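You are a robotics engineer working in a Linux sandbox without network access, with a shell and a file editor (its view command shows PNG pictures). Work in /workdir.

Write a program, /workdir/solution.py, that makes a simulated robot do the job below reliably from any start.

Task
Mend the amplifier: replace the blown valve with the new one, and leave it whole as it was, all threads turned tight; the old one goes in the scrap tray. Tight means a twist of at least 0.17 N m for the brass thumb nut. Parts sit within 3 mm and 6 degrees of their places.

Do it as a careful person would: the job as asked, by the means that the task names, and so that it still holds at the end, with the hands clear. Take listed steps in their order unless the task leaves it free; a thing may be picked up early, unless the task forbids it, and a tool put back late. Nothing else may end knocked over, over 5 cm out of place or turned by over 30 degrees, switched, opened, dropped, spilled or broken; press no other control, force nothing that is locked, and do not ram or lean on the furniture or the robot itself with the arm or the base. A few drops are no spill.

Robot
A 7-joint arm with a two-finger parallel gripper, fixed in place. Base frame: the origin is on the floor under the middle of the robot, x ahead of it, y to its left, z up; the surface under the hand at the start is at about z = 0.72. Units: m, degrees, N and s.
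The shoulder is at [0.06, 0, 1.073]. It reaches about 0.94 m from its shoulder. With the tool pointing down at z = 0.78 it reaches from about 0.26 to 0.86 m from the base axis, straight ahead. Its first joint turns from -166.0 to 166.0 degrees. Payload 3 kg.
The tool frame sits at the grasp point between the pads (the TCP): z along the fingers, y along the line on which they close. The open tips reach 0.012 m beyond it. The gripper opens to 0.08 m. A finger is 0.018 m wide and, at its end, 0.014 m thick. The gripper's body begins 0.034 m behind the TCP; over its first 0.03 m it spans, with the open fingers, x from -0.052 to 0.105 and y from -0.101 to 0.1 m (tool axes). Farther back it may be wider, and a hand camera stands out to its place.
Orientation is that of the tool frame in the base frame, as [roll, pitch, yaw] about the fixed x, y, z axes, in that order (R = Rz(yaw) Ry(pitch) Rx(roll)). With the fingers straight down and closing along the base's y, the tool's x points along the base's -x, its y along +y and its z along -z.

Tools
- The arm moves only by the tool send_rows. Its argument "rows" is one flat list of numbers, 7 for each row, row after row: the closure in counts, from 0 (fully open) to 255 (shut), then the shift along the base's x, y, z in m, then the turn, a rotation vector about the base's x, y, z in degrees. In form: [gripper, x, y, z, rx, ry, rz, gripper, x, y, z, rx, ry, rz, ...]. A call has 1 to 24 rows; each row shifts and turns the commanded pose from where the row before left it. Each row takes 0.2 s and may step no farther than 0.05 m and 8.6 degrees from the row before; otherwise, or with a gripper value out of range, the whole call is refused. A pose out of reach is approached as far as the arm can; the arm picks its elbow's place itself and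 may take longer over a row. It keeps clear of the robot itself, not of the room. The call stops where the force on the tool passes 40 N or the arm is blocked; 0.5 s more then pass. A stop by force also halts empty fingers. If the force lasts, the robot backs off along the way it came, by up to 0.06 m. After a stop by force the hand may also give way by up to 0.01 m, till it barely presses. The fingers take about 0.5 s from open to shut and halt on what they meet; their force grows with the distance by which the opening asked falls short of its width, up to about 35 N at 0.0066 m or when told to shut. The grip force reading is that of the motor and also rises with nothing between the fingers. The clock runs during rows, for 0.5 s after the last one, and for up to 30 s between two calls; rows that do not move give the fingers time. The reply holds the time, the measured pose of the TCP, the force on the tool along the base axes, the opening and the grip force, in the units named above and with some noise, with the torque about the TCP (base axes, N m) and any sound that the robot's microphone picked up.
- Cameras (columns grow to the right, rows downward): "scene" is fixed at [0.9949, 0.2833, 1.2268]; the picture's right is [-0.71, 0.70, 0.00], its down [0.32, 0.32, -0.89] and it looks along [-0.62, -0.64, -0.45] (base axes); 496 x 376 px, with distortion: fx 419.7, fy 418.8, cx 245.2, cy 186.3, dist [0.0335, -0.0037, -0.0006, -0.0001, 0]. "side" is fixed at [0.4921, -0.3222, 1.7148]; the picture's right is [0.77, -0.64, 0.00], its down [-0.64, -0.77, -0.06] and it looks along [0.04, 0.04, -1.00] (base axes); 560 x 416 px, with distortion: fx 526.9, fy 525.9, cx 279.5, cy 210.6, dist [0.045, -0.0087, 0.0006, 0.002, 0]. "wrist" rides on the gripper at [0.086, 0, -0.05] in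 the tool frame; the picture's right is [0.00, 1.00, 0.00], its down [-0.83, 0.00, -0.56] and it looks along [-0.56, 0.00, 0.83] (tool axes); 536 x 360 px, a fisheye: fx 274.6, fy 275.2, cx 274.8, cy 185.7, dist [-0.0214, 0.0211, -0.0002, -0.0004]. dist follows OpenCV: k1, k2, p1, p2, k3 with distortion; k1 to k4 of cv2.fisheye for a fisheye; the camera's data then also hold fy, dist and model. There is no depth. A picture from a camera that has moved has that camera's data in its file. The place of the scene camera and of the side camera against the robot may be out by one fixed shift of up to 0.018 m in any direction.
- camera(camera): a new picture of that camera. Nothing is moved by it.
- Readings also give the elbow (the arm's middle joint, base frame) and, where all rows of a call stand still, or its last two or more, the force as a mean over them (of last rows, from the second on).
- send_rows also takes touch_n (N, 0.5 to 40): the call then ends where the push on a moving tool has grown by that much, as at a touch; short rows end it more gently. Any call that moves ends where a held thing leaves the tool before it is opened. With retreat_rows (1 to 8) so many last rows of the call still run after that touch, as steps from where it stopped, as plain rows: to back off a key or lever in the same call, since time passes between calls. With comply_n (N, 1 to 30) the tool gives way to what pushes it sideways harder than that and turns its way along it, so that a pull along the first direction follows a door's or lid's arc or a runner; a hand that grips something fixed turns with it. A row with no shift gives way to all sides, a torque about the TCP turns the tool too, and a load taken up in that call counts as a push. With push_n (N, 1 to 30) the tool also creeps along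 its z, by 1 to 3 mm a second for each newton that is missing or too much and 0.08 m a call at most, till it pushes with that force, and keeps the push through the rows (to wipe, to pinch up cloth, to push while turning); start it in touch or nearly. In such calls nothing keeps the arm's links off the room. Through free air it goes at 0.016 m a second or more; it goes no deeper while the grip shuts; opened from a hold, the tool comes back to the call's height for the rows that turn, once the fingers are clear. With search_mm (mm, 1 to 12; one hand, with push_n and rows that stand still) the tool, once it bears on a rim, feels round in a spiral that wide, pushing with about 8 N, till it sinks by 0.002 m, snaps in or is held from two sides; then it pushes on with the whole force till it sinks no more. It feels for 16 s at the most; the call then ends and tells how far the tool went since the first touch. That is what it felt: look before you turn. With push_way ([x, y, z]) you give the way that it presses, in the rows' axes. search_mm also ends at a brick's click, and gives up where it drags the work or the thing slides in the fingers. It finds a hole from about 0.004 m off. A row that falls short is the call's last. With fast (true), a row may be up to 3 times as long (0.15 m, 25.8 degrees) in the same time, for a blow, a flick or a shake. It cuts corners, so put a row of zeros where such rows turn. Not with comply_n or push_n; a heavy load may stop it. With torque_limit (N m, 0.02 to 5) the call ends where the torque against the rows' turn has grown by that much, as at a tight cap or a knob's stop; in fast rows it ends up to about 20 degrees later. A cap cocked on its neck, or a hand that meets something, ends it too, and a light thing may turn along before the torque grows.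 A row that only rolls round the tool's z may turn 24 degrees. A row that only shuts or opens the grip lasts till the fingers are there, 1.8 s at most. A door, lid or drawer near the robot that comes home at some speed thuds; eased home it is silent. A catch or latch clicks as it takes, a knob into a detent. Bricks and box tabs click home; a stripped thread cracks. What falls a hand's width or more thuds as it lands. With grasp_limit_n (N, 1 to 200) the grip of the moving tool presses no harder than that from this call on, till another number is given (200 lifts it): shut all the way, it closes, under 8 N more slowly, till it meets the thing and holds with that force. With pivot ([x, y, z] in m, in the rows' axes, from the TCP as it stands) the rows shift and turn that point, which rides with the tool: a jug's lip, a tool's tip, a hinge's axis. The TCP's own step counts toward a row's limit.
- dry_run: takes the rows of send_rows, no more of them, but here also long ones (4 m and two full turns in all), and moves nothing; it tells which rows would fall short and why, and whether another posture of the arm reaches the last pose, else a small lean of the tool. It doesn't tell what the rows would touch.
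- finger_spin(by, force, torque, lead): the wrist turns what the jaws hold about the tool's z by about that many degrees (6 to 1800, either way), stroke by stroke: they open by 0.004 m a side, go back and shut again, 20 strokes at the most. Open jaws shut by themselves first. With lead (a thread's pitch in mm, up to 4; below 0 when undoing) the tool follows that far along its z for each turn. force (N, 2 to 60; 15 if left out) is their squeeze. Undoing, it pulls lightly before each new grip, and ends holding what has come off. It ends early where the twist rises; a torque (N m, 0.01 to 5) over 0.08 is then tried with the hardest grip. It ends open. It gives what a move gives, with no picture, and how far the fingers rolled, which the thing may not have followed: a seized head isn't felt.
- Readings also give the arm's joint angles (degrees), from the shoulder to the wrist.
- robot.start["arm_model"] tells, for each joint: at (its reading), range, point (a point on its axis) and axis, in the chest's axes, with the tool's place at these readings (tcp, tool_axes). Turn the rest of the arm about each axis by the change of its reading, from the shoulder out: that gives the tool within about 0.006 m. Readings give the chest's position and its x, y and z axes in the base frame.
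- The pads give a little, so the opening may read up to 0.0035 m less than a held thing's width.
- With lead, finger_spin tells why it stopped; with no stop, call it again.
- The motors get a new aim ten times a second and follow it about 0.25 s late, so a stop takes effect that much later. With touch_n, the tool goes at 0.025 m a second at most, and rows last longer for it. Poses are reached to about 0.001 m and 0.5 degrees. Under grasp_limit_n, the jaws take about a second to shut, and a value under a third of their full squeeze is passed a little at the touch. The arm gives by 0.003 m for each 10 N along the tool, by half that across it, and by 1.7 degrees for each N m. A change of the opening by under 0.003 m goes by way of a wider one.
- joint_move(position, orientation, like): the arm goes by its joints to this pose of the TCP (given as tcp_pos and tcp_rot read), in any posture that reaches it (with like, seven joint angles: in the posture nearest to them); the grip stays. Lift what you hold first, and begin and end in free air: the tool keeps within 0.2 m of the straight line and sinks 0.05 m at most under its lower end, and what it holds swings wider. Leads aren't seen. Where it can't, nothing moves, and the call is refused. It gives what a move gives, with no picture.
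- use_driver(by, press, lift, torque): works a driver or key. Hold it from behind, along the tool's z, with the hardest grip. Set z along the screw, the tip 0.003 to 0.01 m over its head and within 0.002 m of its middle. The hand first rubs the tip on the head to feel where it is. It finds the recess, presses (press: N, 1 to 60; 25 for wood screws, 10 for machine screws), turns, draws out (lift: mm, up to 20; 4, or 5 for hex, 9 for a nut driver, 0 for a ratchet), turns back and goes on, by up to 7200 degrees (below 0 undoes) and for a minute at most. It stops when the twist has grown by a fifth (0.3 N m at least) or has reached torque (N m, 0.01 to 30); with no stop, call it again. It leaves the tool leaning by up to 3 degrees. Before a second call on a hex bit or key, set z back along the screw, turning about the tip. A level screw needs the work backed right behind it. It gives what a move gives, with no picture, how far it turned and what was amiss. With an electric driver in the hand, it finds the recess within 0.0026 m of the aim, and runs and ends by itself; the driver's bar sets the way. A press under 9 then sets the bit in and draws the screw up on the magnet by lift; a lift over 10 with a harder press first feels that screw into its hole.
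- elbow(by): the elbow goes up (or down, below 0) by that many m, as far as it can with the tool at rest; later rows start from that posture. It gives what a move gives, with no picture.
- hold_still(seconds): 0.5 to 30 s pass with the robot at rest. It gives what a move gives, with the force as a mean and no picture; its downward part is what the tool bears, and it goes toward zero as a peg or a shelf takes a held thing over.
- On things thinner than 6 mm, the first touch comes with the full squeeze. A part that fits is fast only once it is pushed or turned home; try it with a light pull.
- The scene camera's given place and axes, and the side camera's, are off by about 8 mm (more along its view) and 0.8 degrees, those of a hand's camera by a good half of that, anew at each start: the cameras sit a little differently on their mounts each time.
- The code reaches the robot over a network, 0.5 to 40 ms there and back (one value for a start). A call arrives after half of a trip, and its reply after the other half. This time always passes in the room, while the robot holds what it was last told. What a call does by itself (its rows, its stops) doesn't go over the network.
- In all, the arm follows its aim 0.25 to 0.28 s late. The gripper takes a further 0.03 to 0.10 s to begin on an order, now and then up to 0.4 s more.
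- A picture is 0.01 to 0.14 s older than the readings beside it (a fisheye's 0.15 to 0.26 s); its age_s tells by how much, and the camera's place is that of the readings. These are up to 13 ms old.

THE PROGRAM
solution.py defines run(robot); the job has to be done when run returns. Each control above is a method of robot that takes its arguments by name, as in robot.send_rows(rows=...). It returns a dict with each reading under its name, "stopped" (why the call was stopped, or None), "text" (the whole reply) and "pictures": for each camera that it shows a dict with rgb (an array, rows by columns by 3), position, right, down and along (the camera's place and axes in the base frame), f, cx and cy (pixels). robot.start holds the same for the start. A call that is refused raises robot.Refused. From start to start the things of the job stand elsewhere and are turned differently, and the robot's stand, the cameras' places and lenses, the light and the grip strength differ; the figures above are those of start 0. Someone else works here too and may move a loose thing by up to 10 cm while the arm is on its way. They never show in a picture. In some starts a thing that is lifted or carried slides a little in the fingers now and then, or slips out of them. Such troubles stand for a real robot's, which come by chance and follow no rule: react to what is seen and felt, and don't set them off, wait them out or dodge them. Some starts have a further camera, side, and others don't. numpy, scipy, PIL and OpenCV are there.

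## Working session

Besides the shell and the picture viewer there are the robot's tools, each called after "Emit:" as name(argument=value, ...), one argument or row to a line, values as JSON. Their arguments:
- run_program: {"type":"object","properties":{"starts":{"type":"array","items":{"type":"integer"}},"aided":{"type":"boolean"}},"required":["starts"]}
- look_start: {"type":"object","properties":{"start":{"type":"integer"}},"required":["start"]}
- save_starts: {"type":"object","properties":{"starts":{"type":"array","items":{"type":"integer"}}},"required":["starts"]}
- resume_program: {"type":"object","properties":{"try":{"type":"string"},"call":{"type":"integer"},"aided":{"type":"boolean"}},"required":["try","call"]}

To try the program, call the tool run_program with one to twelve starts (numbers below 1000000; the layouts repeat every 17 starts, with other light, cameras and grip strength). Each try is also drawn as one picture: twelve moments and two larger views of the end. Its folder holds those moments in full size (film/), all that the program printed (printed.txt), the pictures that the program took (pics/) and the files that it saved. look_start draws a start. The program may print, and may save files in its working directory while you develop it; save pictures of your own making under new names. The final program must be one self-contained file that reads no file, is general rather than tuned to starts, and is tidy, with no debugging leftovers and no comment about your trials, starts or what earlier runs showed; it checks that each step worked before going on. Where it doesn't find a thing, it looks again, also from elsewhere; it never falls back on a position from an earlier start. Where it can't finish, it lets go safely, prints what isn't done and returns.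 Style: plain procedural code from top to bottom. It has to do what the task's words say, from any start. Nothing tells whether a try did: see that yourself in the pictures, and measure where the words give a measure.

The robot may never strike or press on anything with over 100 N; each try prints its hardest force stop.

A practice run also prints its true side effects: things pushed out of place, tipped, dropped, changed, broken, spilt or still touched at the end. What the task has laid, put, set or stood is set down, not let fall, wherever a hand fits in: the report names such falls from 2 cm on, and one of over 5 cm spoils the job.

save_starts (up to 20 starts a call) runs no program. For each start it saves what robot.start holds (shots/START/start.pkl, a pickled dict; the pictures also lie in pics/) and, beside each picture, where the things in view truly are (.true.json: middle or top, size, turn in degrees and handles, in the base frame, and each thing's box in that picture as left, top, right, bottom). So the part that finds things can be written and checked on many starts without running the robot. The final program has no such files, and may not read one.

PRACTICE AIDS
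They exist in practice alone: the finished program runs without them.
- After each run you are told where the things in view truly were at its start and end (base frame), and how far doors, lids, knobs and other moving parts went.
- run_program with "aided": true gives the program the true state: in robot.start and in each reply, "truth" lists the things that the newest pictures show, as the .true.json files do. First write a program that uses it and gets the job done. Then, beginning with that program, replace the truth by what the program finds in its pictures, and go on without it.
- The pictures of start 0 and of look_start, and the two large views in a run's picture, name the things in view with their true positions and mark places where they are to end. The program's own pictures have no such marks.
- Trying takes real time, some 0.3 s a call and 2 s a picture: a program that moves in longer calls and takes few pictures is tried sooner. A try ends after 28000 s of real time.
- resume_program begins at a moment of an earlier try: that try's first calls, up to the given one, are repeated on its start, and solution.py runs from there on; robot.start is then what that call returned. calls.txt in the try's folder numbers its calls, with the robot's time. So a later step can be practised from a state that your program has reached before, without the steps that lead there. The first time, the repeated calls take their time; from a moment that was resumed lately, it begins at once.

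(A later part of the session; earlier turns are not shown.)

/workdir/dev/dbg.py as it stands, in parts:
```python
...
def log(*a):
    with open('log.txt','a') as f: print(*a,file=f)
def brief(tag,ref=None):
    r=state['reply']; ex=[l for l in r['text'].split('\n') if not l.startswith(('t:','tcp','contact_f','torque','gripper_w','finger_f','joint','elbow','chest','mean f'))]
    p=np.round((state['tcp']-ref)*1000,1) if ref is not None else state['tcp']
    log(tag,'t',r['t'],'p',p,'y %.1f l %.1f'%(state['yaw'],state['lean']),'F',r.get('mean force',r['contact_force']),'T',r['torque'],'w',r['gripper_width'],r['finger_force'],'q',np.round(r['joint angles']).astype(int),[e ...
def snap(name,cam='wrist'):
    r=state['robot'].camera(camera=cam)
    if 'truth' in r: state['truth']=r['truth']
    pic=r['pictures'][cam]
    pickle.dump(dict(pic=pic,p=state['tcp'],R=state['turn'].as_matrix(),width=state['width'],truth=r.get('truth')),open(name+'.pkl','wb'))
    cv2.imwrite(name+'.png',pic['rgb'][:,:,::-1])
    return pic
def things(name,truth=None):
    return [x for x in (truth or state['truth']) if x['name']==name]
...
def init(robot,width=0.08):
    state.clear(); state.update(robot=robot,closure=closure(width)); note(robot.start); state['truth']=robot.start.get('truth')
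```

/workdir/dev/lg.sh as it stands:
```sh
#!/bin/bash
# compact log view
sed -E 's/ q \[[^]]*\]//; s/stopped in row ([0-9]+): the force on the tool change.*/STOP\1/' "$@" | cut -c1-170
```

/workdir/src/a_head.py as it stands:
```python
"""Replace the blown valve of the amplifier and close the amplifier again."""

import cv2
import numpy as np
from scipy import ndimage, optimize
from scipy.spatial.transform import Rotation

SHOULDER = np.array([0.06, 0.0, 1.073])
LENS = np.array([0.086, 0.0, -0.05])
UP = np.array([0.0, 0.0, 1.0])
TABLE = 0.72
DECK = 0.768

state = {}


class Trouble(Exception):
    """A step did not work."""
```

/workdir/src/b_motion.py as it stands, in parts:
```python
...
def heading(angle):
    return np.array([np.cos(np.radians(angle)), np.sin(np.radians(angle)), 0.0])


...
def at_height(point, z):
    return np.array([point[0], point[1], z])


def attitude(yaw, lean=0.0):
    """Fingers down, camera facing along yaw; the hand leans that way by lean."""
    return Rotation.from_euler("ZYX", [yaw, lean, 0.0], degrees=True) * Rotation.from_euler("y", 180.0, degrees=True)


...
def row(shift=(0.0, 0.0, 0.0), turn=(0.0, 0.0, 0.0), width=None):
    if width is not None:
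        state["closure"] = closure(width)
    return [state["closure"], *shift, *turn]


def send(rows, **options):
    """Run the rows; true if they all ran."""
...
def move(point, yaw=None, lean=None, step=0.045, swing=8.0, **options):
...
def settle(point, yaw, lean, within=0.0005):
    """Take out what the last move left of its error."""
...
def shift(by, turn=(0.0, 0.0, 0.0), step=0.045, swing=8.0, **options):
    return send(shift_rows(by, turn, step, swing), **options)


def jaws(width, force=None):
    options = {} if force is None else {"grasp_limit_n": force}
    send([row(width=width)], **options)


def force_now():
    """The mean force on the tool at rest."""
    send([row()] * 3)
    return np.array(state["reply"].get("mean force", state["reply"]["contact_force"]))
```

```bash
cd /workdir; dev/lg.sh runs/012_start0/log.txt | grep -E "^(cage|gripped|up|pull|lifted|down)" | cut -c1-150;  grep -E " (71[0-9])\." runs/021_start0/calls.txt; grep -n "heard" runs/021_start0/log.txt runs/012_start0/log.txt | cut -c1-80; cat > dev/e20.py <<'EOF'
def touch_down(depth,force=2.0,step=0.0012):
    return not shift((0,0,-depth),step=step,touch_n=force)
def rack(yaw,cycles,sense,a=0.009,b=0.0036):
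    X=heading(yaw)*sense*a; Y=heading(yaw+90)*b
    rows=[row(width=0.027),row(X-Y)]+[row(-2*X),row(2*Y),row(2*X),row(-2*Y)]*cycles+[row(Y-X)]
    return send(rows)
def twist(n=4):
    T=[];F=[]
    for i in range(n):
        send([row()]); T.append(state['reply']['torque']); F.append(state['reply']['contact_force'])
    return np.array(T),np.mean(F,0)
def run(robot):
    init(robot,0.0); t0=time.time()
    c=np.array([0.591,-0.2385,0]); ayaw=-76
    A=lambda x,y,z: c+x*heading(ayaw)+y*heading(ayaw+90)+z*UP
    S=A(0,0,0.84)
    settle(S,ayaw,0); force_now(); brief('level',S)
    for i in range(8):
        shift((0,0,-0.001)); F=force_now(); brief('push',S)
        if F[2]>20: break
    shift((0,0,0.001*(i+1)+0.002),step=0.002); force_now(); brief('pull',S); touch_down(0.005,4); brief('down',S); shift((0,0,-0.004)); force_now(); brief('push',S); shift((0,0,0.004))
    jaws(0.08); shift((0,0,0.09)); lean=-22
    def yaw(tag):
        snap(tag); return [t['yaw'] for t in things('brass thumb nut') if t['centre'][1]<-0.1]
    def rep(tag,pic=False):
        T,F=twist(); log(tag,'y %.1f'%state['yaw'],'w',state['width'],'Tz',T[:,2],'mean',T.mean(0).round(2),'sd',T.std(0).round(2),'F',F.round(1),yaw('a') if pic else '', [l for l in state['reply']['text'].split('\n') if 'heard' in l])
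    for side,spot in ((-1,(0.470,-0.016)),):
        P=at_height(spot,0.737); yw=100; row(width=0.045)
        move(at_height(P,0.92),yw,0); move(P+0.03*UP,yw,lean); settle(P+0.03*UP,yw,lean); assert move(P,touch_n=3); settle(P,yw,lean); jaws(0); brief('grip',P)
        shift((0,0,0.18))
        N=A(side*.106,0,.787)-0.0005*heading(ayaw)-0.0008*heading(ayaw+90); ym=ayaw+(25 if side<0 else 155); back=attitude(ym,lean).apply([0,0,-1])
        move(at_height(N+0.13*back,0.92),ym,lean); move(N+0.02*UP+0.02*back); settle(N+0.0185*UP,ym,lean,0.0003)
        touch_down(0.02,3); brief('down',N)
        if state['tcp'][2]-N[2]>0.011:
            send([row()]*3,push_n=5,search_mm=5,push_way=[0,0,-1]); brief('search',N)
        rep('on',True)
        jaws(0.034)
        for k in range(4):
            settle(N+0.001*max(6-1.5*k,0)*UP,ym,lean,0.0008)
            rack(ym,5,-1) ; rack(ym,2,-1); log('rack',yaw('a'))
        jaws(0.034); settle(N,ym+20,lean); jaws(0); rep('high',True); jaws(0.034); settle(N,ym,lean)
        for k in range(6):
            rack(ym,1,-1); log('rack',yaw('a'))
        jaws(0.034); settle(N,ym+20,lean); jaws(0); rep('grip',True)
        for i in range(14):
            shift((0,0,0),(0,0,-2)); rep('cw',i%2==1)
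            if np.mean(state['reply']['torque'][2])>0.6: break
EOF
cat src/a_head.py src/b_motion.py dev/dbg.py dev/e20.py > solution.py
```

```text
pull t 81.2 p [-0.2 -0.2  9.3] y -51.0 l -21.9 F [0.04, -0.2, -0.4] T [0.01, -0.03, 0.0] w 0.0235 35.5 
lifted t 82.5 p [ 0.   0.3 18.9] y -51.0 l -21.9 F [-0.6, -0.5, -0.3] T [0.03, -0.06, 0.02] w 0.0235 35.2 
down t 92.1 p [ 0.4703 -0.0156  0.7387] y 100.0 l -22.1 F [-0.5, 0.4, 0.3] T [0.02, 0.01, 0.0] w 0.0231 35.4 ['STOP7
pull t 183.5 p [-0.   0.5  9.3] y 79.0 l -21.8 F [-0.87, -0.23, -0.58] T [-0.03, -0.01, 0.0] w 0.0234 34.7 
lifted t 184.8 p [ 0.4  0.9 19.5] y 79.0 l -21.8 F [0.8, 0.7, 0.4] T [-0.03, 0.0, 0.01] w 0.0234 35.6 
down t 193.2 p [0.4706 0.0555 0.7366] y 99.9 l -21.8 F [-0.3, -0.4, -0.4] T [-0.02, 0.01, -0.04] w 0.0234 34.9 ['STOP9
cage t 209.3 p [ 0.5917 -0.238   0.8396] y -76.3 l -0.1 F [-0.6, 0.4, 0.9] T [0.02, 0.03, 0.02] w 0.0802 0.0 
gripped t 212.0 p [ 0.5915 -0.238   0.8394] y -75.8 l -0.1 F [-0.5, -0.01, 0.22] T [0.27, 0.04, 0.08] w 0.0517 34.8 
up t 214.8 p [ 0.5919 -0.2378  0.859 ] y -75.7 l -0.1 F [-0.24, 0.1, -1.68] T [0.04, -0.02, -0.01] w 0.0517 35.0 
up t 217.7 p [ 0.5918 -0.2384  0.9395] y -75.7 l -0.1 F [-0.03, -0.12, -1.97] T [-0.01, 0.0, -0.03] w 0.0517 34.4 
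down t 223.2 p [ 0.427  -0.2804  0.792 ] y -76.1 l 0.2 F [0.2, 0.4, -1.8] T [0.04, 0.02, -0.02] w 0.0517 34.8 ['STOP9
563 710.9 s send_rows
564 711.9 s send_rows
565 714.6 s send_rows
566 714.6 s camera
567 715.6 s send_rows
568 715.6 s camera
569 716.6 s send_rows
```

Emit:
resume_program(
  try="019_start0",
  call=459,
  aided=true,
)

```text
start 0: the program ran to its end; ended at 788 s after 187 calls; force stops 0; side effects: va nut is still touched; picture: runs/023_start0/film.png
truly, at the start (base frame, m): practice amplifier middle [0.621, -0.231, 0.775], turned -76.0 degrees; valve cage middle [0.592, -0.238, 0.812], turned -76.0 degrees; tall output valve middle [0.593, -0.242, 0.807], turned -76.0 degrees; tall output valve middle [0.602, -0.281, 0.807], turned -76.0 degrees; new valve middle [0.684, -0.026, 0.748], turned -18.0 degrees; valve shield middle [0.581, -0.195, 0.799], turned -76.0 degrees; brass thumb nut middle [0.566, -0.135, 0.777], turned -76.0 degrees; brass thumb nut middle [0.617, -0.341, 0.777], turned -76.0 degrees; blown valve middle [0.581, -0.195, 0.797], turned -76.0 degrees; scrap tray top [0.587, -0.484, 0.724], turned 3.0 degrees
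truly, at the end (base frame, m): practice amplifier middle [0.62, -0.231, 0.775], turned -76.0 degrees; valve cage middle [0.591, -0.239, 0.812], turned -76.0 degrees; tall output valve middle [0.591, -0.242, 0.807], turned -76.0 degrees; tall output valve middle [0.601, -0.281, 0.807], turned -76.0 degrees; valve shield middle [0.58, -0.196, 0.8], turned -76.0 degrees; brass thumb nut middle [0.564, -0.136, 0.777], turned -91.0 degrees; brass thumb nut middle [0.471, 0.055, 0.727], turned -11.0 degrees; blown valve middle [0.588, -0.484, 0.752], turned -76.0 degrees; scrap tray top [0.587, -0.484, 0.724], turned 3.0 degrees; spare valve holder middle [0.594, -0.016, 0.733], turned -74.0 degrees; scrap tray middle [0.587, -0.484, 0.734], turned 3.0 degrees; pedal leaflet middle [0.954, -0.32, 0.853], turned -90.0 degrees
```

```bash
cd /workdir; dev/lg.sh runs/023_start0/log.txt
```

```text
level t 599.1 p [ 0.3 -0.2  0.1] y -76.1 l -0.4 F [-0.06, 0.34, 0.35] T [-0.19, -0.09, 0.02] w 0.052 34.8 
push t 601.0 p [-0.3  0.2 -0.5] y -76.1 l -0.3 F [-0.49, 0.31, 2.55] T [-0.25, -0.12, -0.05] w 0.052 35.5 
push t 603.0 p [-0.3  0.1 -0.5] y -76.1 l -0.2 F [-1.55, 0.54, 5.12] T [-0.05, -0.1, 0.05] w 0.052 35.4 
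push t 604.9 p [-0.3  0.1 -0.5] y -76.1 l -0.2 F [-1.99, 1.06, 7.52] T [0.03, -0.03, 0.02] w 0.052 35.0 
push t 606.8 p [-0.3  0.1 -0.5] y -76.1 l -0.2 F [-2.84, 1.84, 9.94] T [-0.03, -0.06, -0.01] w 0.052 35.3 
push t 608.7 p [-0.3  0.1 -0.5] y -76.1 l -0.2 F [-3.18, 2.43, 12.62] T [-0.1, -0.03, -0.02] w 0.052 35.2 
push t 610.6 p [-0.3  0.1 -0.5] y -76.1 l -0.2 F [-4.27, 2.92, 14.48] T [-0.04, -0.04, 0.0] w 0.052 35.0 
push t 612.5 p [-0.2  0.  -0.5] y -76.1 l -0.2 F [-5.0, 2.93, 17.19] T [-0.06, 0.01, 0.0] w 0.052 34.7 
push t 614.5 p [-0.2  0.  -0.5] y -76.1 l -0.2 F [-5.26, 3.65, 19.43] T [-0.04, 0.07, 0.01] w 0.052 35.0 
pull t 617.2 p [-0.1  0.1  1.3] y -76.1 l -0.0 F [-0.01, -0.02, -1.89] T [0.0, -0.03, 0.0] w 0.052 35.0 
down t 618.5 p [ 0.1  0.  -0.4] y -76.1 l -0.2 F [-0.1, -0.2, 0.2] T [-0.08, -0.04, 0.0] w 0.052 35.0 ['STOP4
push t 620.4 p [ 0.1 -0.1 -0.4] y -76.1 l -0.2 F [-2.51, 1.21, 7.08] T [-0.01, -0.05, 0.0] w 0.052 34.5 
grip t 639.0 p [-0.2 -0.1  0.3] y 100.1 l -22.0 F [0.25, -0.13, -0.17] T [-0.02, -0.03, 0.03] w 0.0229 35.2 
down t 653.6 p [-0.3 -0.4  5.1] y -51.3 l -22.0 F [-0.2, -0.2, 1.2] T [0.01, -0.02, -0.02] w 0.0229 35.2 ['STOP13
on y -51.3 w 0.0229 Tz [ 0.01  0.01 -0.02 -0.01] mean [ 0.01  0.   -0.  ] sd [0.02 0.01 0.01] F [ 2.6 -2.  -0.4] [-52.0] []
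rack [138.0]
rack [-14.0]
rack [-175.0]
rack [53.0]
high y -31.1 w 0.024 Tz [ 0.05  0.01 -0.02 -0.04] mean [-0.05  0.03  0.  ] sd [0.14 0.08 0.03] F [-1.6 -0.4 -0.3] [53.0] []
rack [-20.0]
rack [-57.0]
rack [-64.0]
rack [-68.0]
rack [-71.0]
rack [-73.0]
grip y -31.2 w 0.0235 Tz [-0.11 -0.07 -0.03 -0.06] mean [ 0.12 -0.02 -0.07] sd [0.1  0.06 0.03] F [-0.2 -2.3  0.2] [-72.0] []
cw y -33.1 w 0.0232 Tz [-0.02  0.01 -0.12 -0.03] mean [ 0.12 -0.07 -0.04] sd [0.25 0.1  0.05] F [-0.2 -0.8  0.2]  []
cw y -35.0 w 0.0232 Tz [-0.03  0.04  0.03 -0.11] mean [-0.05  0.02 -0.02] sd [0.23 0.12 0.06] F [-0.5 -0.2  0.7] [-73.0] []
cw y -37.1 w 0.0232 Tz [ 0.11 -0.13  0.03 -0.04] mean [ 0.01 -0.01 -0.01] sd [0.28 0.17 0.09] F [-0.8 -0.7  0.4]  []
cw y -39.2 w 0.0232 Tz [ 0.18 -0.11  0.04 -0.06] mean [-0.   -0.02  0.01] sd [0.24 0.16 0.11] F [-1.3  0.2  1.2] [-76.0] []
cw y -41.3 w 0.0232 Tz [ 0.16  0.11 -0.1  -0.07] mean [-0.01  0.05  0.02] sd [0.23 0.17 0.11] F [-3.4 -2.1  1.6]  []
cw y -43.2 w 0.0232 Tz [-0.02  0.1   0.13 -0.05] mean [-0.02  0.02  0.04] sd [0.22 0.23 0.08] F [-3.  -1.7  0.3] [-79.0] []
cw y -45.1 w 0.0232 Tz [0.05 0.16 0.19 0.04] mean [ 0.02 -0.03  0.11] sd [0.22 0.18 0.07] F [-1.8  0.1  0.4]  []
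cw y -47.0 w 0.0232 Tz [-0.03  0.11  0.01  0.18] mean [-0.03  0.03  0.07] sd [0.18 0.17 0.08] F [-0.9 -0.9  0.8] [-82.0] []
cw y -48.8 w 0.0232 Tz [0.14 0.21 0.04 0.01] mean [-0.05  0.01  0.1 ] sd [0.14 0.19 0.08] F [-0.8 -0.5  0.4]  []
cw y -50.9 w 0.0232 Tz [ 0.34  0.26  0.21 -0.03] mean [ 0.12 -0.09  0.2 ] sd [0.09 0.18 0.14] F [-0.8  0.6  1. ] [-85.0] []
cw y -52.8 w 0.0232 Tz [0.33 0.17 0.08 0.25] mean [ 0.02 -0.09  0.21] sd [0.09 0.17 0.09] F [-0.7 -0.4  1.1]  []
cw y -54.9 w 0.0232 Tz [0.22 0.07 0.27 0.1 ] mean [-0.02  0.14  0.16] sd [0.1  0.23 0.08] F [-1.1 -0.   1. ] [-88.0] []
cw y -56.7 w 0.0233 Tz [0.33 0.09 0.06 0.36] mean [ 0.04 -0.05  0.21] sd [0.08 0.24 0.14] F [-1.1 -0.6  1. ]  []
cw y -58.5 w 0.0233 Tz [0.16 0.14 0.23 0.35] mean [ 0.   -0.03  0.22] sd [0.06 0.21 0.08] F [-1.2 -0.6  0.5] [-91.0] []
```

```bash
cd /workdir; tail -1 runs/023_start0/calls.txt; cat > dev/e21.py <<'EOF'
def twist(n=4):
    T=[];F=[]
    for i in range(n):
        send([row()]); T.append(state['reply']['torque']); F.append(state['reply']['contact_force'])
    return np.array(T),np.mean(F,0)
def run(robot):
    init(robot,0.0); t0=time.time()
    c=np.array([0.591,-0.2385,0]); ayaw=-76; lean=-22
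    A=lambda x,y,z: c+x*heading(ayaw)+y*heading(ayaw+90)+z*UP
    def yaw(tag):
        snap(tag); return [t['yaw'] for t in things('brass thumb nut') if t['centre'][1]<-0.1]
    def rep(tag,pic=False,n=4):
        h=[l for l in state['reply']['text'].split('\n') if 'heard' in l]; t0=state['reply']['torque'][2]
        T,F=twist(n); log(tag,'y %.1f'%state['yaw'],'w',state['width'],state['reply']['finger_force'],'Tz',t0,T[:,2],'mean',T.mean(0).round(2),'sd',T.std(0).round(2),'F',F.round(1),yaw('a') if pic else '',h)
    N=state['tcp'].copy(); N[2]=0.787; ym=ayaw+25
    for f in (12,18,25,200):
        jaws(0.034,200); settle(N,ym+20,lean); jaws(0,f); rep('grip %d'%f,True)
        for i in range(4):
            shift((0,0,0),(0,0,-3)); rep('cw',i%2==1,3)
    for k in range(3):
        jaws(0.034,200); settle(N,ym+20,lean); jaws(0,25); rep('grip',True)
        for i in range(6):
            shift((0,0,0),(0,0,-6),swing=3); rep('cw',i%2==1,3)
EOF
cat src/a_head.py src/b_motion.py dev/dbg.py dev/e21.py > solution.py
```

```text
646 787.5 s camera
```

Emit:
resume_program(
  try="023_start0",
  call=646,
  aided=true,
)

```text
start 0: the program ran to its end; ended at 959 s after 228 calls; force stops 0; side effects: va nut is still touched; picture: runs/024_start0/film.png
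truly, at the start (base frame, m): practice amplifier middle [0.621, -0.231, 0.775], turned -76.0 degrees; valve cage middle [0.592, -0.238, 0.812], turned -76.0 degrees; tall output valve middle [0.593, -0.242, 0.807], turned -76.0 degrees; tall output valve middle [0.602, -0.281, 0.807], turned -76.0 degrees; new valve middle [0.684, -0.026, 0.748], turned -18.0 degrees; valve shield middle [0.581, -0.195, 0.799], turned -76.0 degrees; brass thumb nut middle [0.566, -0.135, 0.777], turned -76.0 degrees; brass thumb nut middle [0.617, -0.341, 0.777], turned -76.0 degrees; blown valve middle [0.581, -0.195, 0.797], turned -76.0 degrees; scrap tray top [0.587, -0.484, 0.724], turned 3.0 degrees
truly, at the end (base frame, m): practice amplifier middle [0.62, -0.231, 0.775], turned -76.0 degrees; valve cage middle [0.591, -0.239, 0.812], turned -76.0 degrees; tall output valve middle [0.592, -0.242, 0.807], turned -76.0 degrees; tall output valve middle [0.601, -0.281, 0.807], turned -76.0 degrees; valve shield middle [0.58, -0.196, 0.8], turned -76.0 degrees; brass thumb nut middle [0.565, -0.136, 0.779], turned -103.0 degrees; brass thumb nut middle [0.471, 0.055, 0.727], turned -11.0 degrees; blown valve middle [0.588, -0.484, 0.752], turned -76.0 degrees; scrap tray top [0.587, -0.484, 0.724], turned 3.0 degrees; spare valve holder middle [0.594, -0.016, 0.733], turned -74.0 degrees; scrap tray middle [0.587, -0.484, 0.734], turned 3.0 degrees; pedal leaflet middle [0.954, -0.32, 0.853], turned -90.0 degrees
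```

```bash
cd /workdir; dev/lg.sh runs/024_start0/log.txt
```

```text
grip 12 y -30.9 w 0.0245 10.2 Tz 0.01 [-0.02 -0.01 -0.01  0.  ] mean [ 0.   -0.   -0.01] sd [0.03 0.03 0.01] F [-0.3  0.2  0.3] [50.0] []
cw y -33.9 w 0.0245 10.4 Tz 0.03 [ 0.01 -0.01 -0.01] mean [-0.    0.01 -0.  ] sd [0.03 0.01 0.01] F [-0.1  0.1  0. ]  []
cw y -36.9 w 0.0245 10.4 Tz 0.02 [-0.02  0.04  0.04] mean [0.01 0.01 0.02] sd [0.01 0.02 0.03] F [-0.3 -0.7  0.2] [44.0] []
cw y -39.8 w 0.0245 10.1 Tz 0.01 [0.   0.01 0.02] mean [ 0.   -0.01  0.01] sd [0.01 0.01 0.01] F [-0.1  0.1 -0.2]  []
cw y -42.9 w 0.0245 10.7 Tz 0.05 [-0.01 -0.05 -0.01] mean [-0.02 -0.02 -0.02] sd [0.03 0.01 0.02] F [-0.5 -0.4 -0.1] [38.0] []
grip 18 y -31.0 w 0.0233 16.8 Tz -0.02 [-0.03 -0.05 -0.04 -0.06] mean [ 0.04  0.02 -0.04] sd [0.02 0.02 0.01] F [ 0.2 -0.6  2.9] [39.0] []
cw y -34.1 w 0.0233 15.8 Tz 0.03 [ 0.01  0.05 -0.01] mean [-0.01 -0.02  0.02] sd [0.02 0.02 0.02] F [ 0.1 -0.9  2.8]  []
cw y -36.9 w 0.0235 16.8 Tz 0.05 [ 0.   -0.01  0.  ] mean [ 0.07 -0.   -0.  ] sd [0.02 0.02 0.  ] F [ 0.4 -0.5  3.4] [34.0] []
cw y -40.1 w 0.0235 16.2 Tz 0.0 [-0.01 -0.02  0.01] mean [ 0.07 -0.02 -0.01] sd [0.02 0.   0.01] F [-0.5 -0.5  3. ]  []
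cw y -43.0 w 0.0235 16.5 Tz 0.04 [ 0.02 -0.04 -0.02] mean [-0.01 -0.02 -0.01] sd [0.01 0.02 0.02] F [ 2.2 -1.8  2.3] [28.0] []
grip 25 y -31.0 w 0.0245 20.8 Tz 0.0 [ 0.02 -0.01  0.    0.02] mean [-0.02  0.    0.01] sd [0.01 0.02 0.01] F [-1.  -0.1  0. ] [28.0] []
cw y -34.2 w 0.0241 20.3 Tz -0.01 [-0.01 -0.01  0.  ] mean [ 0.05  0.02 -0.01] sd [0.01 0.01 0.  ] F [-0.2 -0.8  0.4]  []
cw y -36.9 w 0.0241 21.1 Tz 0.01 [-0.01 -0.02 -0.01] mean [ 0.02  0.   -0.01] sd [0.02 0.   0.  ] F [-0.8 -0.5  0.2] [23.0] []
cw y -40.0 w 0.0241 20.5 Tz 0.01 [-0.01  0.02  0.01] mean [ 0.03 -0.02  0.01] sd [0.02 0.02 0.01] F [-0.6 -0.4 -0.1]  []
cw y -43.1 w 0.0241 20.7 Tz -0.01 [ 0.   -0.03  0.02] mean [-0.03  0.02 -0.  ] sd [0.01 0.02 0.02] F [-0.3 -0.5 -0. ] [16.0] []
grip 200 y -31.0 w 0.0239 35.5 Tz 0.0 [ 0.04 -0.01  0.02  0.01] mean [-0.02 -0.    0.02] sd [0.02 0.01 0.02] F [ 0.  -0.1  0. ] [16.0] []
cw y -34.1 w 0.0239 35.2 Tz 0.0 [ 0.02 -0.02 -0.02] mean [ 0.   -0.02 -0.01] sd [0.01 0.   0.02] F [-0.3 -0.2 -0.5]  []
cw y -37.1 w 0.0239 35.1 Tz 0.06 [0.01 0.03 0.01] mean [0.   0.02 0.02] sd [0.02 0.02 0.01] F [-0.5 -0.5 -0. ] [10.0] []
cw y -40.1 w 0.0239 34.7 Tz 0.03 [ 0.02 -0.06  0.05] mean [0.01 0.02 0.  ] sd [0.   0.02 0.05] F [-0.3 -0.2 -0.1]  []
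cw y -43.0 w 0.0239 34.5 Tz 0.02 [ 0.02  0.   -0.02] mean [0.   0.01 0.  ] sd [0.02 0.01 0.02] F [-0.3 -0.3 -0.3] [4.0] []
grip y -31.0 w 0.0235 21.1 Tz -0.03 [ 0.   -0.04 -0.05  0.01] mean [ 0.03 -0.01 -0.02] sd [0.01 0.01 0.03] F [-0.1  0.1 -0.5] [4.0] []
cw y -37.0 w 0.0235 21.1 Tz -0.02 [-0.02 -0.02  0.  ] mean [-0.01  0.02 -0.01] sd [0.02 0.01 0.01] F [-1.  -0.7  0.3]  []
cw y -43.0 w 0.0235 21.0 Tz 0.0 [0. 0. 0.] mean [ 0.04 -0.02  0.  ] sd [0.04 0.02 0.  ] F [3.2 2.4 0.1] [-8.0] []
cw y -48.9 w 0.0235 21.4 Tz 0.01 [-0.01 -0.02  0.05] mean [-0.02 -0.    0.01] sd [0.05 0.02 0.03] F [-0.2 -0.2  0.7]  []
cw y -55.1 w 0.0235 20.8 Tz -0.04 [-0.05 -0.01 -0.04] mean [-0.02  0.01 -0.03] sd [0.04 0.05 0.02] F [-1.1 -0.7  0.3] [-20.0] []
cw y -61.1 w 0.0235 21.6 Tz -0.04 [-0.05 -0.04  0.01] mean [-0.03  0.02 -0.03] sd [0.04 0.01 0.03] F [-1.1 -0.9 -0.1]  []
cw y -66.9 w 0.0235 21.2 Tz -0.02 [-0.03 -0.03 -0.01] mean [ 0.01 -0.01 -0.02] sd [0.02 0.02 0.01] F [-1.4 -0.6 -0.5] [-32.0] []
grip y -31.2 w 0.0232 21.2 Tz 0.0 [ 0.02 -0.02  0.   -0.01] mean [-0.08  0.04 -0.  ] sd [0.11 0.07 0.01] F [-0.2 -0.9  0.2] [-31.0] []
cw y -37.1 w 0.0232 20.8 Tz 0.01 [ 0.01  0.03 -0.04] mean [-0.05  0.02  0.  ] sd [0.15 0.12 0.03] F [-0.3 -0.3  0.3]  []
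cw y -43.1 w 0.0232 20.7 Tz -0.01 [ 0.01 -0.02 -0.02] mean [-0.09  0.07 -0.01] sd [0.08 0.07 0.01] F [-0.8 -0.3  1.3] [-43.0] []
cw y -49.3 w 0.0232 20.9 Tz -0.02 [ 0.05 -0.03  0.  ] mean [0.01 0.01 0.01] sd [0.09 0.07 0.03] F [-0.5 -0.2 -0.1]  []
cw y -55.3 w 0.0232 21.4 Tz -0.04 [-0.02 -0.02 -0.01] mean [ 0.02 -0.02 -0.02] sd [0.02 0.03 0.  ] F [-0.9 -0.3 -0. ] [-55.0] []
cw y -61.4 w 0.0232 21.1 Tz 0.01 [ 0.01  0.03 -0.01] mean [ 0.05 -0.    0.01] sd [0.02 0.02 0.02] F [ 1.1 -2.5  0.2]  []
cw y -67.4 w 0.0232 21.0 Tz -0.06 [ 0.   -0.04 -0.01] mean [-0.01  0.03 -0.02] sd [0.04 0.01 0.02] F [ 1.4 -3.  -0.2] [-68.0] []
grip y -31.4 w 0.0233 21.0 Tz -0.03 [0.02 0.01 0.02 0.01] mean [ 0.07 -0.02  0.02] sd [0.13 0.07 0.  ] F [-0.1  0.3  1. ] [-67.0] []
cw y -37.3 w 0.0233 21.0 Tz 0.0 [-0.04  0.    0.02] mean [ 0.03 -0.02 -0.01] sd [0.11 0.08 0.02] F [-1.1 -0.3  0.9]  []
cw y -43.2 w 0.0233 20.9 Tz 0.0 [-0.03  0.03 -0.02] mean [-0.01  0.01 -0.01] sd [0.1  0.06 0.03] F [-2.5  1.1 -0.1] [-79.0] []
cw y -49.2 w 0.0233 20.8 Tz -0.02 [ 0.04 -0.03 -0.01] mean [-0.02  0.01  0.  ] sd [0.04 0.06 0.03] F [-2.8  0.4 -3.5]  []
cw y -55.2 w 0.0233 21.4 Tz 0.0 [0.   0.04 0.02] mean [-0.01 -0.03  0.02] sd [0.05 0.04 0.02] F [-2.3  0.7 -3.2] [-91.0] []
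cw y -61.2 w 0.0233 21.1 Tz 0.03 [0.01 0.01 0.02] mean [0.   0.02 0.01] sd [0.02 0.01 0.  ] F [-3.   1.1  0.1]  []
cw y -67.1 w 0.0233 21.3 Tz -0.01 [ 0.04  0.05 -0.01] mean [0.02 0.01 0.03] sd [0.02 0.02 0.03] F [-3.2 -0.1 -0.1] [-103.0] []
```

```bash
cd /workdir; cat > dev/e21.py <<'EOF'
def rack(yaw,cycles,sense,a=0.009,b=0.0036):
    X=heading(yaw)*sense*a; Y=heading(yaw+90)*b
    rows=[row(width=0.027),row(X-Y)]+[row(-2*X),row(2*Y),row(2*X),row(-2*Y)]*cycles+[row(Y-X)]
    return send(rows)
def twist(n=4):
    T=[];F=[]
    for i in range(n):
        send([row()]); T.append(state['reply']['torque']); F.append(state['reply']['contact_force'])
    return np.array(T),np.mean(F,0)
def run(robot):
    init(robot,0.0); t0=time.time()
    c=np.array([0.591,-0.2385,0]); ayaw=-76; lean=-22
    A=lambda x,y,z: c+x*heading(ayaw)+y*heading(ayaw+90)+z*UP
    def yaw(tag):
        snap(tag); return [(t['yaw'],t['centre'][2]) for t in things('brass thumb nut') if t['centre'][1]<-0.1]
    def rep(tag,pic=False,n=4):
        h=[l for l in state['reply']['text'].split('\n') if 'heard' in l]; t0=state['reply']['torque'][2]
        T,F=twist(n); log(tag,'y %.1f'%state['yaw'],'w',state['width'],state['reply']['finger_force'],'Tz',t0,T[:,2],'mean',T.mean(0).round(2),'sd',T.std(0).round(2),'F',F.round(1),yaw('a') if pic else '',h)
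    N=state['tcp'].copy(); N[2]=0.787; ym=ayaw+25
    log('start',yaw('a'))
    jaws(0.034,200)
    for k in range(4):
        settle(N,ym,lean); rack(ym,5,-1); log('rack',yaw('a'))
    for f in (12,18,25,200,200,200):
        jaws(0.034,200); log('open',yaw('a')); settle(N,ym+20,lean); jaws(0,f); rep('grip %d'%f,True)
        for i in range(5):
            shift((0,0,0),(0,0,-4)); rep('cw',i%2==0,3)
    jaws(0.034,200); log('open',yaw('a'))
EOF
cat src/a_head.py src/b_motion.py dev/dbg.py dev/e21.py > solution.py
```

```text
(no output)
```

Emit:
resume_program(
  try="023_start0",
  call=646,
  aided=true,
)

```text
start 0: the program ran to its end; ended at 968 s after 233 calls; force stops 0; side effects: none; picture: runs/025_start0/film.png
truly, at the start (base frame, m): practice amplifier middle [0.621, -0.231, 0.775], turned -76.0 degrees; valve cage middle [0.592, -0.238, 0.812], turned -76.0 degrees; tall output valve middle [0.593, -0.242, 0.807], turned -76.0 degrees; tall output valve middle [0.602, -0.281, 0.807], turned -76.0 degrees; new valve middle [0.684, -0.026, 0.748], turned -18.0 degrees; valve shield middle [0.581, -0.195, 0.799], turned -76.0 degrees; brass thumb nut middle [0.566, -0.135, 0.777], turned -76.0 degrees; brass thumb nut middle [0.617, -0.341, 0.777], turned -76.0 degrees; blown valve middle [0.581, -0.195, 0.797], turned -76.0 degrees; scrap tray top [0.587, -0.484, 0.724], turned 3.0 degrees
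truly, at the end (base frame, m): practice amplifier middle [0.619, -0.231, 0.775], turned -76.0 degrees; valve cage middle [0.591, -0.239, 0.812], turned -76.0 degrees; tall output valve middle [0.591, -0.242, 0.807], turned -76.0 degrees; tall output valve middle [0.601, -0.281, 0.807], turned -76.0 degrees; new valve middle [0.579, -0.197, 0.798], turned 11.0 degrees; valve shield middle [0.58, -0.196, 0.8], turned -76.0 degrees; brass thumb nut middle [0.564, -0.135, 0.777], turned -86.0 degrees; brass thumb nut middle [0.471, 0.055, 0.727], turned -11.0 degrees; blown valve middle [0.588, -0.484, 0.752], turned -76.0 degrees; scrap tray top [0.587, -0.484, 0.724], turned 3.0 degrees; spare valve holder middle [0.594, -0.016, 0.733], turned -74.0 degrees; scrap tray middle [0.587, -0.484, 0.734], turned 3.0 degrees; pedal leaflet middle [0.954, -0.32, 0.853], turned -90.0 degrees
```

```bash
cd /workdir; dev/lg.sh runs/025_start0/log.txt
```

```text
start [(50.0, 0.779)]
rack [(56.0, 0.778)]
rack [(0.0, 0.777)]
rack [(-75.0, 0.777)]
rack [(-78.0, 0.777)]
open [(-78.0, 0.777)]
grip 12 y -31.5 w 0.0247 9.8 Tz -0.02 [-0.03 -0.01 -0.04  0.01] mean [ 0.02 -0.03 -0.02] sd [0.04 0.04 0.02] F [ 0. -0. -0.] [(-78.0, 0.777)] []
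cw y -35.2 w 0.024 9.9 Tz -0.02 [-0.02 -0.05  0.01] mean [-0.   -0.02 -0.02] sd [0.02 0.01 0.02] F [1.6 2.4 0.1] [(-78.0, 0.777)] []
cw y -39.1 w 0.024 10.0 Tz 0.01 [-0.05 -0.01 -0.06] mean [ 0.03 -0.01 -0.04] sd [0.02 0.04 0.02] F [-0.3  3.4  0.1]  []
cw y -43.1 w 0.0233 9.9 Tz 0.06 [0.06 0.07 0.05] mean [0.01 0.   0.06] sd [0.02 0.02 0.01] F [ 2.8  2.1 -0.6] [(-78.0, 0.777)] []
cw y -47.3 w 0.0236 11.6 Tz 0.12 [0.11 0.07 0.05] mean [ 0.01 -0.    0.08] sd [0.02 0.05 0.02] F [2.2 1.9 0.3]  []
cw y -51.1 w 0.0242 11.9 Tz 0.12 [0.08 0.07 0.1 ] mean [-0.01  0.01  0.08] sd [0.04 0.05 0.01] F [2.1 3.5 0.4] [(-79.0, 0.777)] []
open [(-79.0, 0.777)]
grip 18 y -31.4 w 0.0241 16.4 Tz -0.01 [-0.09 -0.03 -0.01  0.  ] mean [-0.02  0.01 -0.03] sd [0.06 0.01 0.03] F [0.  0.2 0.3] [(-78.0, 0.777)] []
cw y -35.1 w 0.0239 14.9 Tz 0.02 [-0.03 -0.08 -0.13] mean [ 0.    0.04 -0.08] sd [0.01 0.01 0.04] F [-2.6  2.1 -0.2] [(-78.0, 0.777)] []
cw y -39.4 w 0.0237 15.9 Tz -0.05 [-0.02 -0.04 -0.06] mean [ 0.01 -0.01 -0.04] sd [0.08 0.01 0.02] F [-1.  -0.4 -0.7]  []
cw y -42.9 w 0.0234 15.5 Tz 0.15 [0.07 0.03 0.07] mean [-0.03  0.    0.06] sd [0.06 0.07 0.02] F [ 2.2 -3.  -0.6] [(-78.0, 0.777)] []
cw y -46.8 w 0.0238 17.4 Tz 0.2 [0.09 0.08 0.1 ] mean [ 0.03 -0.02  0.09] sd [0.04 0.05 0.01] F [ 1.1 -2.  -0.1]  []
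cw y -50.7 w 0.0239 17.9 Tz 0.14 [0.06 0.1  0.13] mean [0.02 0.   0.1 ] sd [0.05 0.06 0.03] F [-1.1 -0.5 -0. ] [(-79.0, 0.777)] []
open [(-79.0, 0.777)]
grip 25 y -31.1 w 0.024 22.5 Tz -0.05 [-0.09 -0.01 -0.1  -0.05] mean [ 0.02 -0.03 -0.06] sd [0.11 0.07 0.04] F [ 2.6 -1.8  0.7] [(-79.0, 0.777)] []
cw y -34.9 w 0.024 22.5 Tz 0.06 [-0.01  0.02 -0.1 ] mean [ 0.1  -0.05 -0.03] sd [0.03 0.03 0.05] F [ 0.8 -2.2  0.6] [(-78.0, 0.777)] []
cw y -39.0 w 0.0234 20.9 Tz -0.12 [-0.13 -0.07 -0.05] mean [-0.09  0.05 -0.08] sd [0.04 0.02 0.03] F [-0.1 -0.2  0.8]  []
cw y -42.9 w 0.0234 20.5 Tz 0.17 [0.05 0.02 0.04] mean [-0.08  0.05  0.04] sd [0.11 0.16 0.01] F [-0.4 -0.2  0.8] [(-78.0, 0.777)] []
cw y -46.9 w 0.0234 21.0 Tz 0.23 [0.18 0.05 0.16] mean [ 0.03 -0.07  0.13] sd [0.1  0.16 0.06] F [-0.6 -1.7  0.3]  []
cw y -51.0 w 0.0237 21.2 Tz 0.22 [0.18 0.07 0.13] mean [-0.02  0.    0.13] sd [0.04 0.1  0.04] F [ 0.  -0.6  0.1] [(-82.0, 0.777)] []
open [(-82.0, 0.777)]
grip 200 y -31.5 w 0.0241 35.4 Tz -0.02 [-0.04 -0.05 -0.06 -0.05] mean [-0.07  0.04 -0.05] sd [0.1  0.05 0.01] F [0.3 0.3 0.7] [(-81.0, 0.777)] []
cw y -35.5 w 0.0236 34.8 Tz 0.1 [-0.01 -0.04 -0.08] mean [ 0.13 -0.05 -0.04] sd [0.04 0.02 0.03] F [2.  1.7 0.1] [(-81.0, 0.777)] []
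cw y -39.7 w 0.0233 34.7 Tz 0.09 [-0.05 -0.01 -0.12] mean [ 0.06 -0.   -0.06] sd [0.08 0.05 0.05] F [-0.2  0.4  0.6]  []
cw y -43.4 w 0.0231 34.9 Tz 0.11 [-0.15 -0.04 -0.12] mean [-0.24  0.12 -0.1 ] sd [0.01 0.02 0.05] F [-0.1 -0.9  2.6] [(-81.0, 0.777)] []
cw y -47.3 w 0.0231 35.1 Tz 0.23 [0.14 0.27 0.02] mean [ 0.06 -0.05  0.14] sd [0.16 0.2  0.1 ] F [-0.8 -2.   1.6]  []
cw y -51.1 w 0.0231 34.8 Tz 0.37 [0.24 0.22 0.21] mean [ 0.14 -0.27  0.22] sd [0.02 0.01 0.01] F [-0.6 -1.5  0. ] [(-86.0, 0.777)] []
open [(-86.0, 0.777)]
grip 200 y -31.2 w 0.0239 35.6 Tz -0.03 [-0.02 -0.04 -0.03  0.01] mean [-0.23  0.12 -0.02] sd [0.02 0.01 0.02] F [-0.6 -0.9 -0.2] [(-86.0, 0.777)] []
cw y -35.4 w 0.0239 34.6 Tz 0.14 [ 0.03 -0.01 -0.07] mean [ 0.08 -0.04 -0.02] sd [0.19 0.11 0.04] F [-0.1 -1.1  1.3] [(-86.0, 0.777)] []
cw y -39.4 w 0.0238 34.8 Tz 0.13 [ 0.01 -0.1  -0.04] mean [-0.14  0.04 -0.04] sd [0.08 0.1  0.04] F [-0.5 -0.8 -0. ]  []
cw y -43.6 w 0.0236 34.8 Tz -0.04 [-0.07 -0.17 -0.14] mean [ 0.02 -0.02 -0.13] sd [0.18 0.1  0.04] F [-0.4 -0.  -0.2] [(-85.0, 0.777)] []
cw y -47.5 w 0.0233 34.8 Tz 0.14 [ 0.01  0.02 -0.03] mean [ 0.19 -0.15  0.  ] sd [0.07 0.1  0.02] F [-0.2 -1.5  0.3]  []
cw y -51.1 w 0.0233 35.2 Tz 0.35 [0.05 0.19 0.19] mean [ 0.02 -0.1   0.14] sd [0.15 0.23 0.07] F [-0.8 -2.   0.2] [(-86.0, 0.777)] []
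open [(-86.0, 0.777)]
grip 200 y -31.1 w 0.0241 34.7 Tz 0.02 [ 0.06 -0.01  0.   -0.02] mean [-0.16  0.03  0.01] sd [0.16 0.1  0.03] F [0.9 0.7 0.1] [(-86.0, 0.777)] []
cw y -35.1 w 0.0241 34.8 Tz 0.14 [ 0.06 -0.02 -0.03] mean [ 0.14 -0.04  0.  ] sd [0.04 0.05 0.04] F [1.4 3.2 0.9] [(-86.0, 0.777)] []
cw y -39.1 w 0.0241 34.8 Tz 0.1 [ 0.1  -0.06 -0.08] mean [-0.04  0.07 -0.01] sd [0.03 0.03 0.08] F [1.2 4.  1.9]  []
cw y -43.5 w 0.0233 35.0 Tz -0.02 [-0.02 -0.12 -0.09] mean [ 0.08 -0.06 -0.08] sd [0.07 0.06 0.04] F [1.2 2.9 0.6] [(-86.0, 0.777)] []
cw y -47.3 w 0.0235 34.7 Tz 0.0 [-0.19 -0.13 -0.11] mean [ 0.04 -0.12 -0.14] sd [0.22 0.17 0.03] F [ 0.1 -1.1  0.4]  []
cw y -51.1 w 0.0235 35.1 Tz 0.39 [0.2  0.23 0.04] mean [ 0.09 -0.03  0.16] sd [0.13 0.23 0.08] F [-1.1 -0.1  0.9] [(-86.0, 0.777)] []
open [(-86.0, 0.777)]
```

```bash
cd /workdir; cat > dev/e22.py <<'EOF'
def rack(yaw,cycles,sense,a=0.009,b=0.0036):
    X=heading(yaw)*sense*a; Y=heading(yaw+90)*b
    rows=[row(width=0.027),row(X-Y)]+[row(-2*X),row(2*Y),row(2*X),row(-2*Y)]*cycles+[row(Y-X)]
    return send(rows)
def run(robot):
    init(robot,0.0); t0=time.time()
    c=np.array([0.591,-0.2385,0]); ayaw=-76; lean=-22
    A=lambda x,y,z: c+x*heading(ayaw)+y*heading(ayaw+90)+z*UP
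    def yaw(tag):
        snap(tag); return [(t['yaw'],t['centre'][2]) for t in things('brass thumb nut') if t['centre'][1]<-0.1]
    def rep(tag,pic=False):
        r=state['reply']; h=[l for l in r['text'].split('\n') if 'heard' in l]
        log(tag,'y %.1f'%state['yaw'],'w',state['width'],r['finger_force'],'T',r['torque'],'F',r['contact_force'],r['stopped'],yaw('a') if pic else '',h)
    N=state['tcp'].copy(); N[2]=0.787; ym=ayaw+25
    log('start',yaw('a'))
    jaws(0.034,200)
    for k in range(4):
        settle(N,ym,lean); rack(ym,5,-1)
    log('rack',yaw('a'))
    for n,sw in ((5,8),(5,8),(1,8),(1,8),(1,2),(10,4),(10,4)):
        jaws(0.034); settle(N,ym+21,lean); jaws(0); rep('grip',True)
        for i in range(n):
            shift((0,0,0),(0,0,-40/n),swing=sw); rep('  cw',i==n-1)
    jaws(0.034); settle(N,ym-10,lean); jaws(0); rep('grip',True)
    for i in range(8):
        shift((0,0,0),(0,0,4)); rep('  ccw',True)
    jaws(0.034)
EOF
cat src/a_head.py src/b_motion.py dev/dbg.py dev/e22.py > solution.py
```

```text
(no output)
```

Emit:
resume_program(
  try="023_start0",
  call=646,
  aided=true,
)

```text
start 0: the program ran to its end; ended at 904 s after 126 calls; force stops 0; side effects: none; picture: runs/026_start0/film.png
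truly, at the start (base frame, m): practice amplifier middle [0.621, -0.231, 0.775], turned -76.0 degrees; valve cage middle [0.592, -0.238, 0.812], turned -76.0 degrees; tall output valve middle [0.593, -0.242, 0.807], turned -76.0 degrees; tall output valve middle [0.602, -0.281, 0.807], turned -76.0 degrees; new valve middle [0.684, -0.026, 0.748], turned -18.0 degrees; valve shield middle [0.581, -0.195, 0.799], turned -76.0 degrees; brass thumb nut middle [0.566, -0.135, 0.777], turned -76.0 degrees; brass thumb nut middle [0.617, -0.341, 0.777], turned -76.0 degrees; blown valve middle [0.581, -0.195, 0.797], turned -76.0 degrees; scrap tray top [0.587, -0.484, 0.724], turned 3.0 degrees
truly, at the end (base frame, m): practice amplifier middle [0.619, -0.231, 0.775], turned -76.0 degrees; valve cage middle [0.591, -0.239, 0.812], turned -76.0 degrees; tall output valve middle [0.591, -0.242, 0.807], turned -76.0 degrees; tall output valve middle [0.601, -0.281, 0.807], turned -76.0 degrees; new valve middle [0.579, -0.197, 0.798], turned 11.0 degrees; valve shield middle [0.579, -0.196, 0.8], turned -76.0 degrees; brass thumb nut middle [0.564, -0.136, 0.777], turned -95.0 degrees; brass thumb nut middle [0.471, 0.055, 0.727], turned -11.0 degrees; blown valve middle [0.588, -0.484, 0.752], turned -76.0 degrees; scrap tray top [0.587, -0.484, 0.724], turned 3.0 degrees; spare valve holder middle [0.594, -0.016, 0.733], turned -74.0 degrees; scrap tray middle [0.587, -0.484, 0.734], turned 3.0 degrees; pedal leaflet middle [0.954, -0.32, 0.853], turned -90.0 degrees; pickup leaflet middle [0.954, 0.105, 0.853], turned -90.0 degrees
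```

```bash
cd /workdir; dev/lg.sh runs/026_start0/log.txt
```

```text
start [(50.0, 0.779)]
rack [(-81.0, 0.777)]
grip y -30.1 w 0.024 34.5 T [-0.21, 0.12, -0.06] F [0.3, 0.5, 1.3] None [(-81.0, 0.777)] []
  cw y -37.6 w 0.0238 35.0 T [0.09, 0.0, 0.1] F [0.9, 0.9, -0.9] None  []
  cw y -45.5 w 0.0231 34.9 T [-0.02, 0.04, 0.28] F [1.5, 1.8, 0.7] None  []
  cw y -53.3 w 0.0231 35.3 T [-0.02, -0.03, 0.33] F [2.9, 2.5, 0.5] None  []
  cw y -61.4 w 0.0232 34.3 T [-0.01, -0.12, 0.44] F [2.7, 1.5, 0.0] None  []
  cw y -69.5 w 0.0241 35.6 T [-0.04, 0.23, 0.2] F [3.2, 1.6, -0.6] None [(-93.0, 0.777)] []
grip y -30.0 w 0.0236 34.5 T [-0.13, 0.15, 0.01] F [-1.1, -0.5, 1.5] None [(-93.0, 0.777)] []
  cw y -37.6 w 0.024 34.7 T [0.04, -0.05, 0.26] F [1.4, -1.4, 2.4] None  []
  cw y -45.8 w 0.0242 35.0 T [-0.13, 0.09, 0.05] F [0.9, 0.9, 0.6] None  []
  cw y -54.1 w 0.0233 35.2 T [0.25, -0.09, -0.19] F [-1.8, 1.9, -3.4] None  []
  cw y -61.5 w 0.0234 34.8 T [-0.02, 0.0, 0.42] F [0.2, -2.1, -3.5] None  []
  cw y -69.6 w 0.024 34.4 T [-0.04, 0.16, 0.17] F [-3.2, 0.0, 0.0] None [(-94.0, 0.777)] []
grip y -30.2 w 0.0236 35.4 T [0.1, -0.14, 0.07] F [0.8, -1.7, 0.3] None [(-94.0, 0.777)] []
  cw y -69.7 w 0.0241 34.8 T [0.01, 0.01, 0.32] F [-0.5, -0.9, -0.3] None [(-94.0, 0.777)] []
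grip y -30.0 w 0.0237 35.5 T [0.1, -0.12, 0.14] F [0.9, 0.0, 0.5] None [(-94.0, 0.777)] []
  cw y -69.8 w 0.0239 34.8 T [0.0, 0.02, 0.33] F [0.7, 1.1, 0.9] None [(-94.0, 0.777)] []
grip y -30.3 w 0.0239 35.2 T [-0.24, 0.12, 0.08] F [1.3, -0.2, -0.3] None [(-94.0, 0.777)] []
  cw y -69.7 w 0.0237 35.1 T [-0.01, -0.03, 0.36] F [-0.9, -0.8, 0.4] None [(-95.0, 0.777)] []
grip y -30.4 w 0.0235 35.4 T [-0.21, 0.14, 0.08] F [-0.7, -2.6, -0.7] None [(-95.0, 0.777)] []
  cw y -33.7 w 0.0237 35.3 T [0.15, -0.1, 0.3] F [0.9, -2.4, 1.6] None  []
  cw y -38.0 w 0.0243 34.9 T [0.09, -0.04, 0.29] F [1.1, -4.4, 0.7] None  []
  cw y -42.2 w 0.0239 34.9 T [0.06, -0.04, 0.18] F [-1.4, -4.0, -0.8] None  []
  cw y -46.1 w 0.0238 35.4 T [0.03, 0.03, 0.16] F [0.0, -2.0, -0.7] None  []
  cw y -50.2 w 0.024 34.8 T [0.07, -0.09, 0.1] F [1.5, -3.4, -0.3] None  []
  cw y -54.4 w 0.0235 35.2 T [0.07, -0.06, 0.05] F [-1.3, -3.6, 0.7] None  []
  cw y -57.7 w 0.023 35.2 T [0.04, -0.05, 0.22] F [-2.3, -3.3, 1.4] None  []
  cw y -61.5 w 0.0234 34.9 T [-0.05, 0.02, 0.46] F [-2.5, -4.0, 0.2] None  []
  cw y -65.6 w 0.0235 35.1 T [0.03, -0.08, 0.38] F [-3.3, -4.4, 1.0] None  []
  cw y -69.9 w 0.0236 34.9 T [0.01, 0.18, 0.26] F [-2.9, -2.2, 0.9] None [(-96.0, 0.777)] []
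grip y -30.0 w 0.0235 35.5 T [0.12, -0.1, 0.2] F [-1.1, -3.2, 0.2] None [(-96.0, 0.777)] []
  cw y -33.6 w 0.0236 34.9 T [-0.03, -0.07, 0.29] F [1.7, -2.1, 0.0] None  []
  cw y -37.8 w 0.0239 34.7 T [0.14, -0.1, 0.25] F [-0.3, -2.3, 0.6] None  []
  cw y -41.6 w 0.0241 35.3 T [0.0, -0.06, 0.19] F [2.0, -3.4, 0.1] None  []
  cw y -46.0 w 0.0241 35.2 T [0.03, -0.08, 0.18] F [-1.5, -2.3, 0.4] None  []
  cw y -49.8 w 0.024 35.2 T [0.01, 0.0, 0.13] F [-1.5, -1.2, 2.5] None  []
  cw y -54.4 w 0.0236 35.4 T [-0.05, 0.08, -0.04] F [1.5, -2.7, 0.8] None  []
  cw y -58.0 w 0.0234 34.4 T [0.02, -0.02, 0.17] F [-2.7, -3.5, -0.3] None  []
  cw y -61.4 w 0.0234 35.2 T [0.05, -0.13, 0.36] F [-1.5, -2.6, -0.1] None  []
  cw y -65.3 w 0.0236 35.5 T [0.01, -0.12, 0.46] F [-0.5, -1.7, 0.1] None  []
  cw y -69.6 w 0.0236 35.2 T [-0.01, -0.03, 0.35] F [-2.0, -2.9, -0.6] None [(-97.0, 0.777)] []
grip y -60.9 w 0.023 35.0 T [0.14, -0.02, 0.08] F [-4.3, -1.1, -0.6] None [(-97.0, 0.777)] []
  ccw y -58.0 w 0.0233 35.4 T [0.19, -0.3, -0.21] F [-2.7, -2.4, 1.4] None [(-97.0, 0.777)] []
  ccw y -53.7 w 0.0238 34.9 T [0.0, -0.07, -0.35] F [-1.7, -0.8, 1.4] None [(-96.0, 0.777)] []
  ccw y -49.4 w 0.0238 34.8 T [-0.01, -0.08, -0.35] F [-3.7, -1.3, 0.5] None [(-96.0, 0.777)] []
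  ccw y -45.4 w 0.024 34.8 T [-0.1, 0.1, -0.24] F [-4.4, -0.3, -0.4] None [(-96.0, 0.777)] []
  ccw y -41.2 w 0.024 34.6 T [-0.11, 0.05, -0.2] F [-2.0, -2.3, 1.1] None [(-95.0, 0.777)] []
  ccw y -37.3 w 0.0241 35.4 T [-0.09, 0.05, -0.16] F [-2.3, -2.9, -0.1] None [(-95.0, 0.777)] []
  ccw y -33.2 w 0.024 35.6 T [0.07, -0.12, -0.07] F [-3.7, -3.6, 0.0] None [(-95.0, 0.777)] []
  ccw y -29.1 w 0.0236 35.3 T [-0.02, 0.01, -0.08] F [-3.4, -3.0, 0.8] None [(-95.0, 0.777)] []
```

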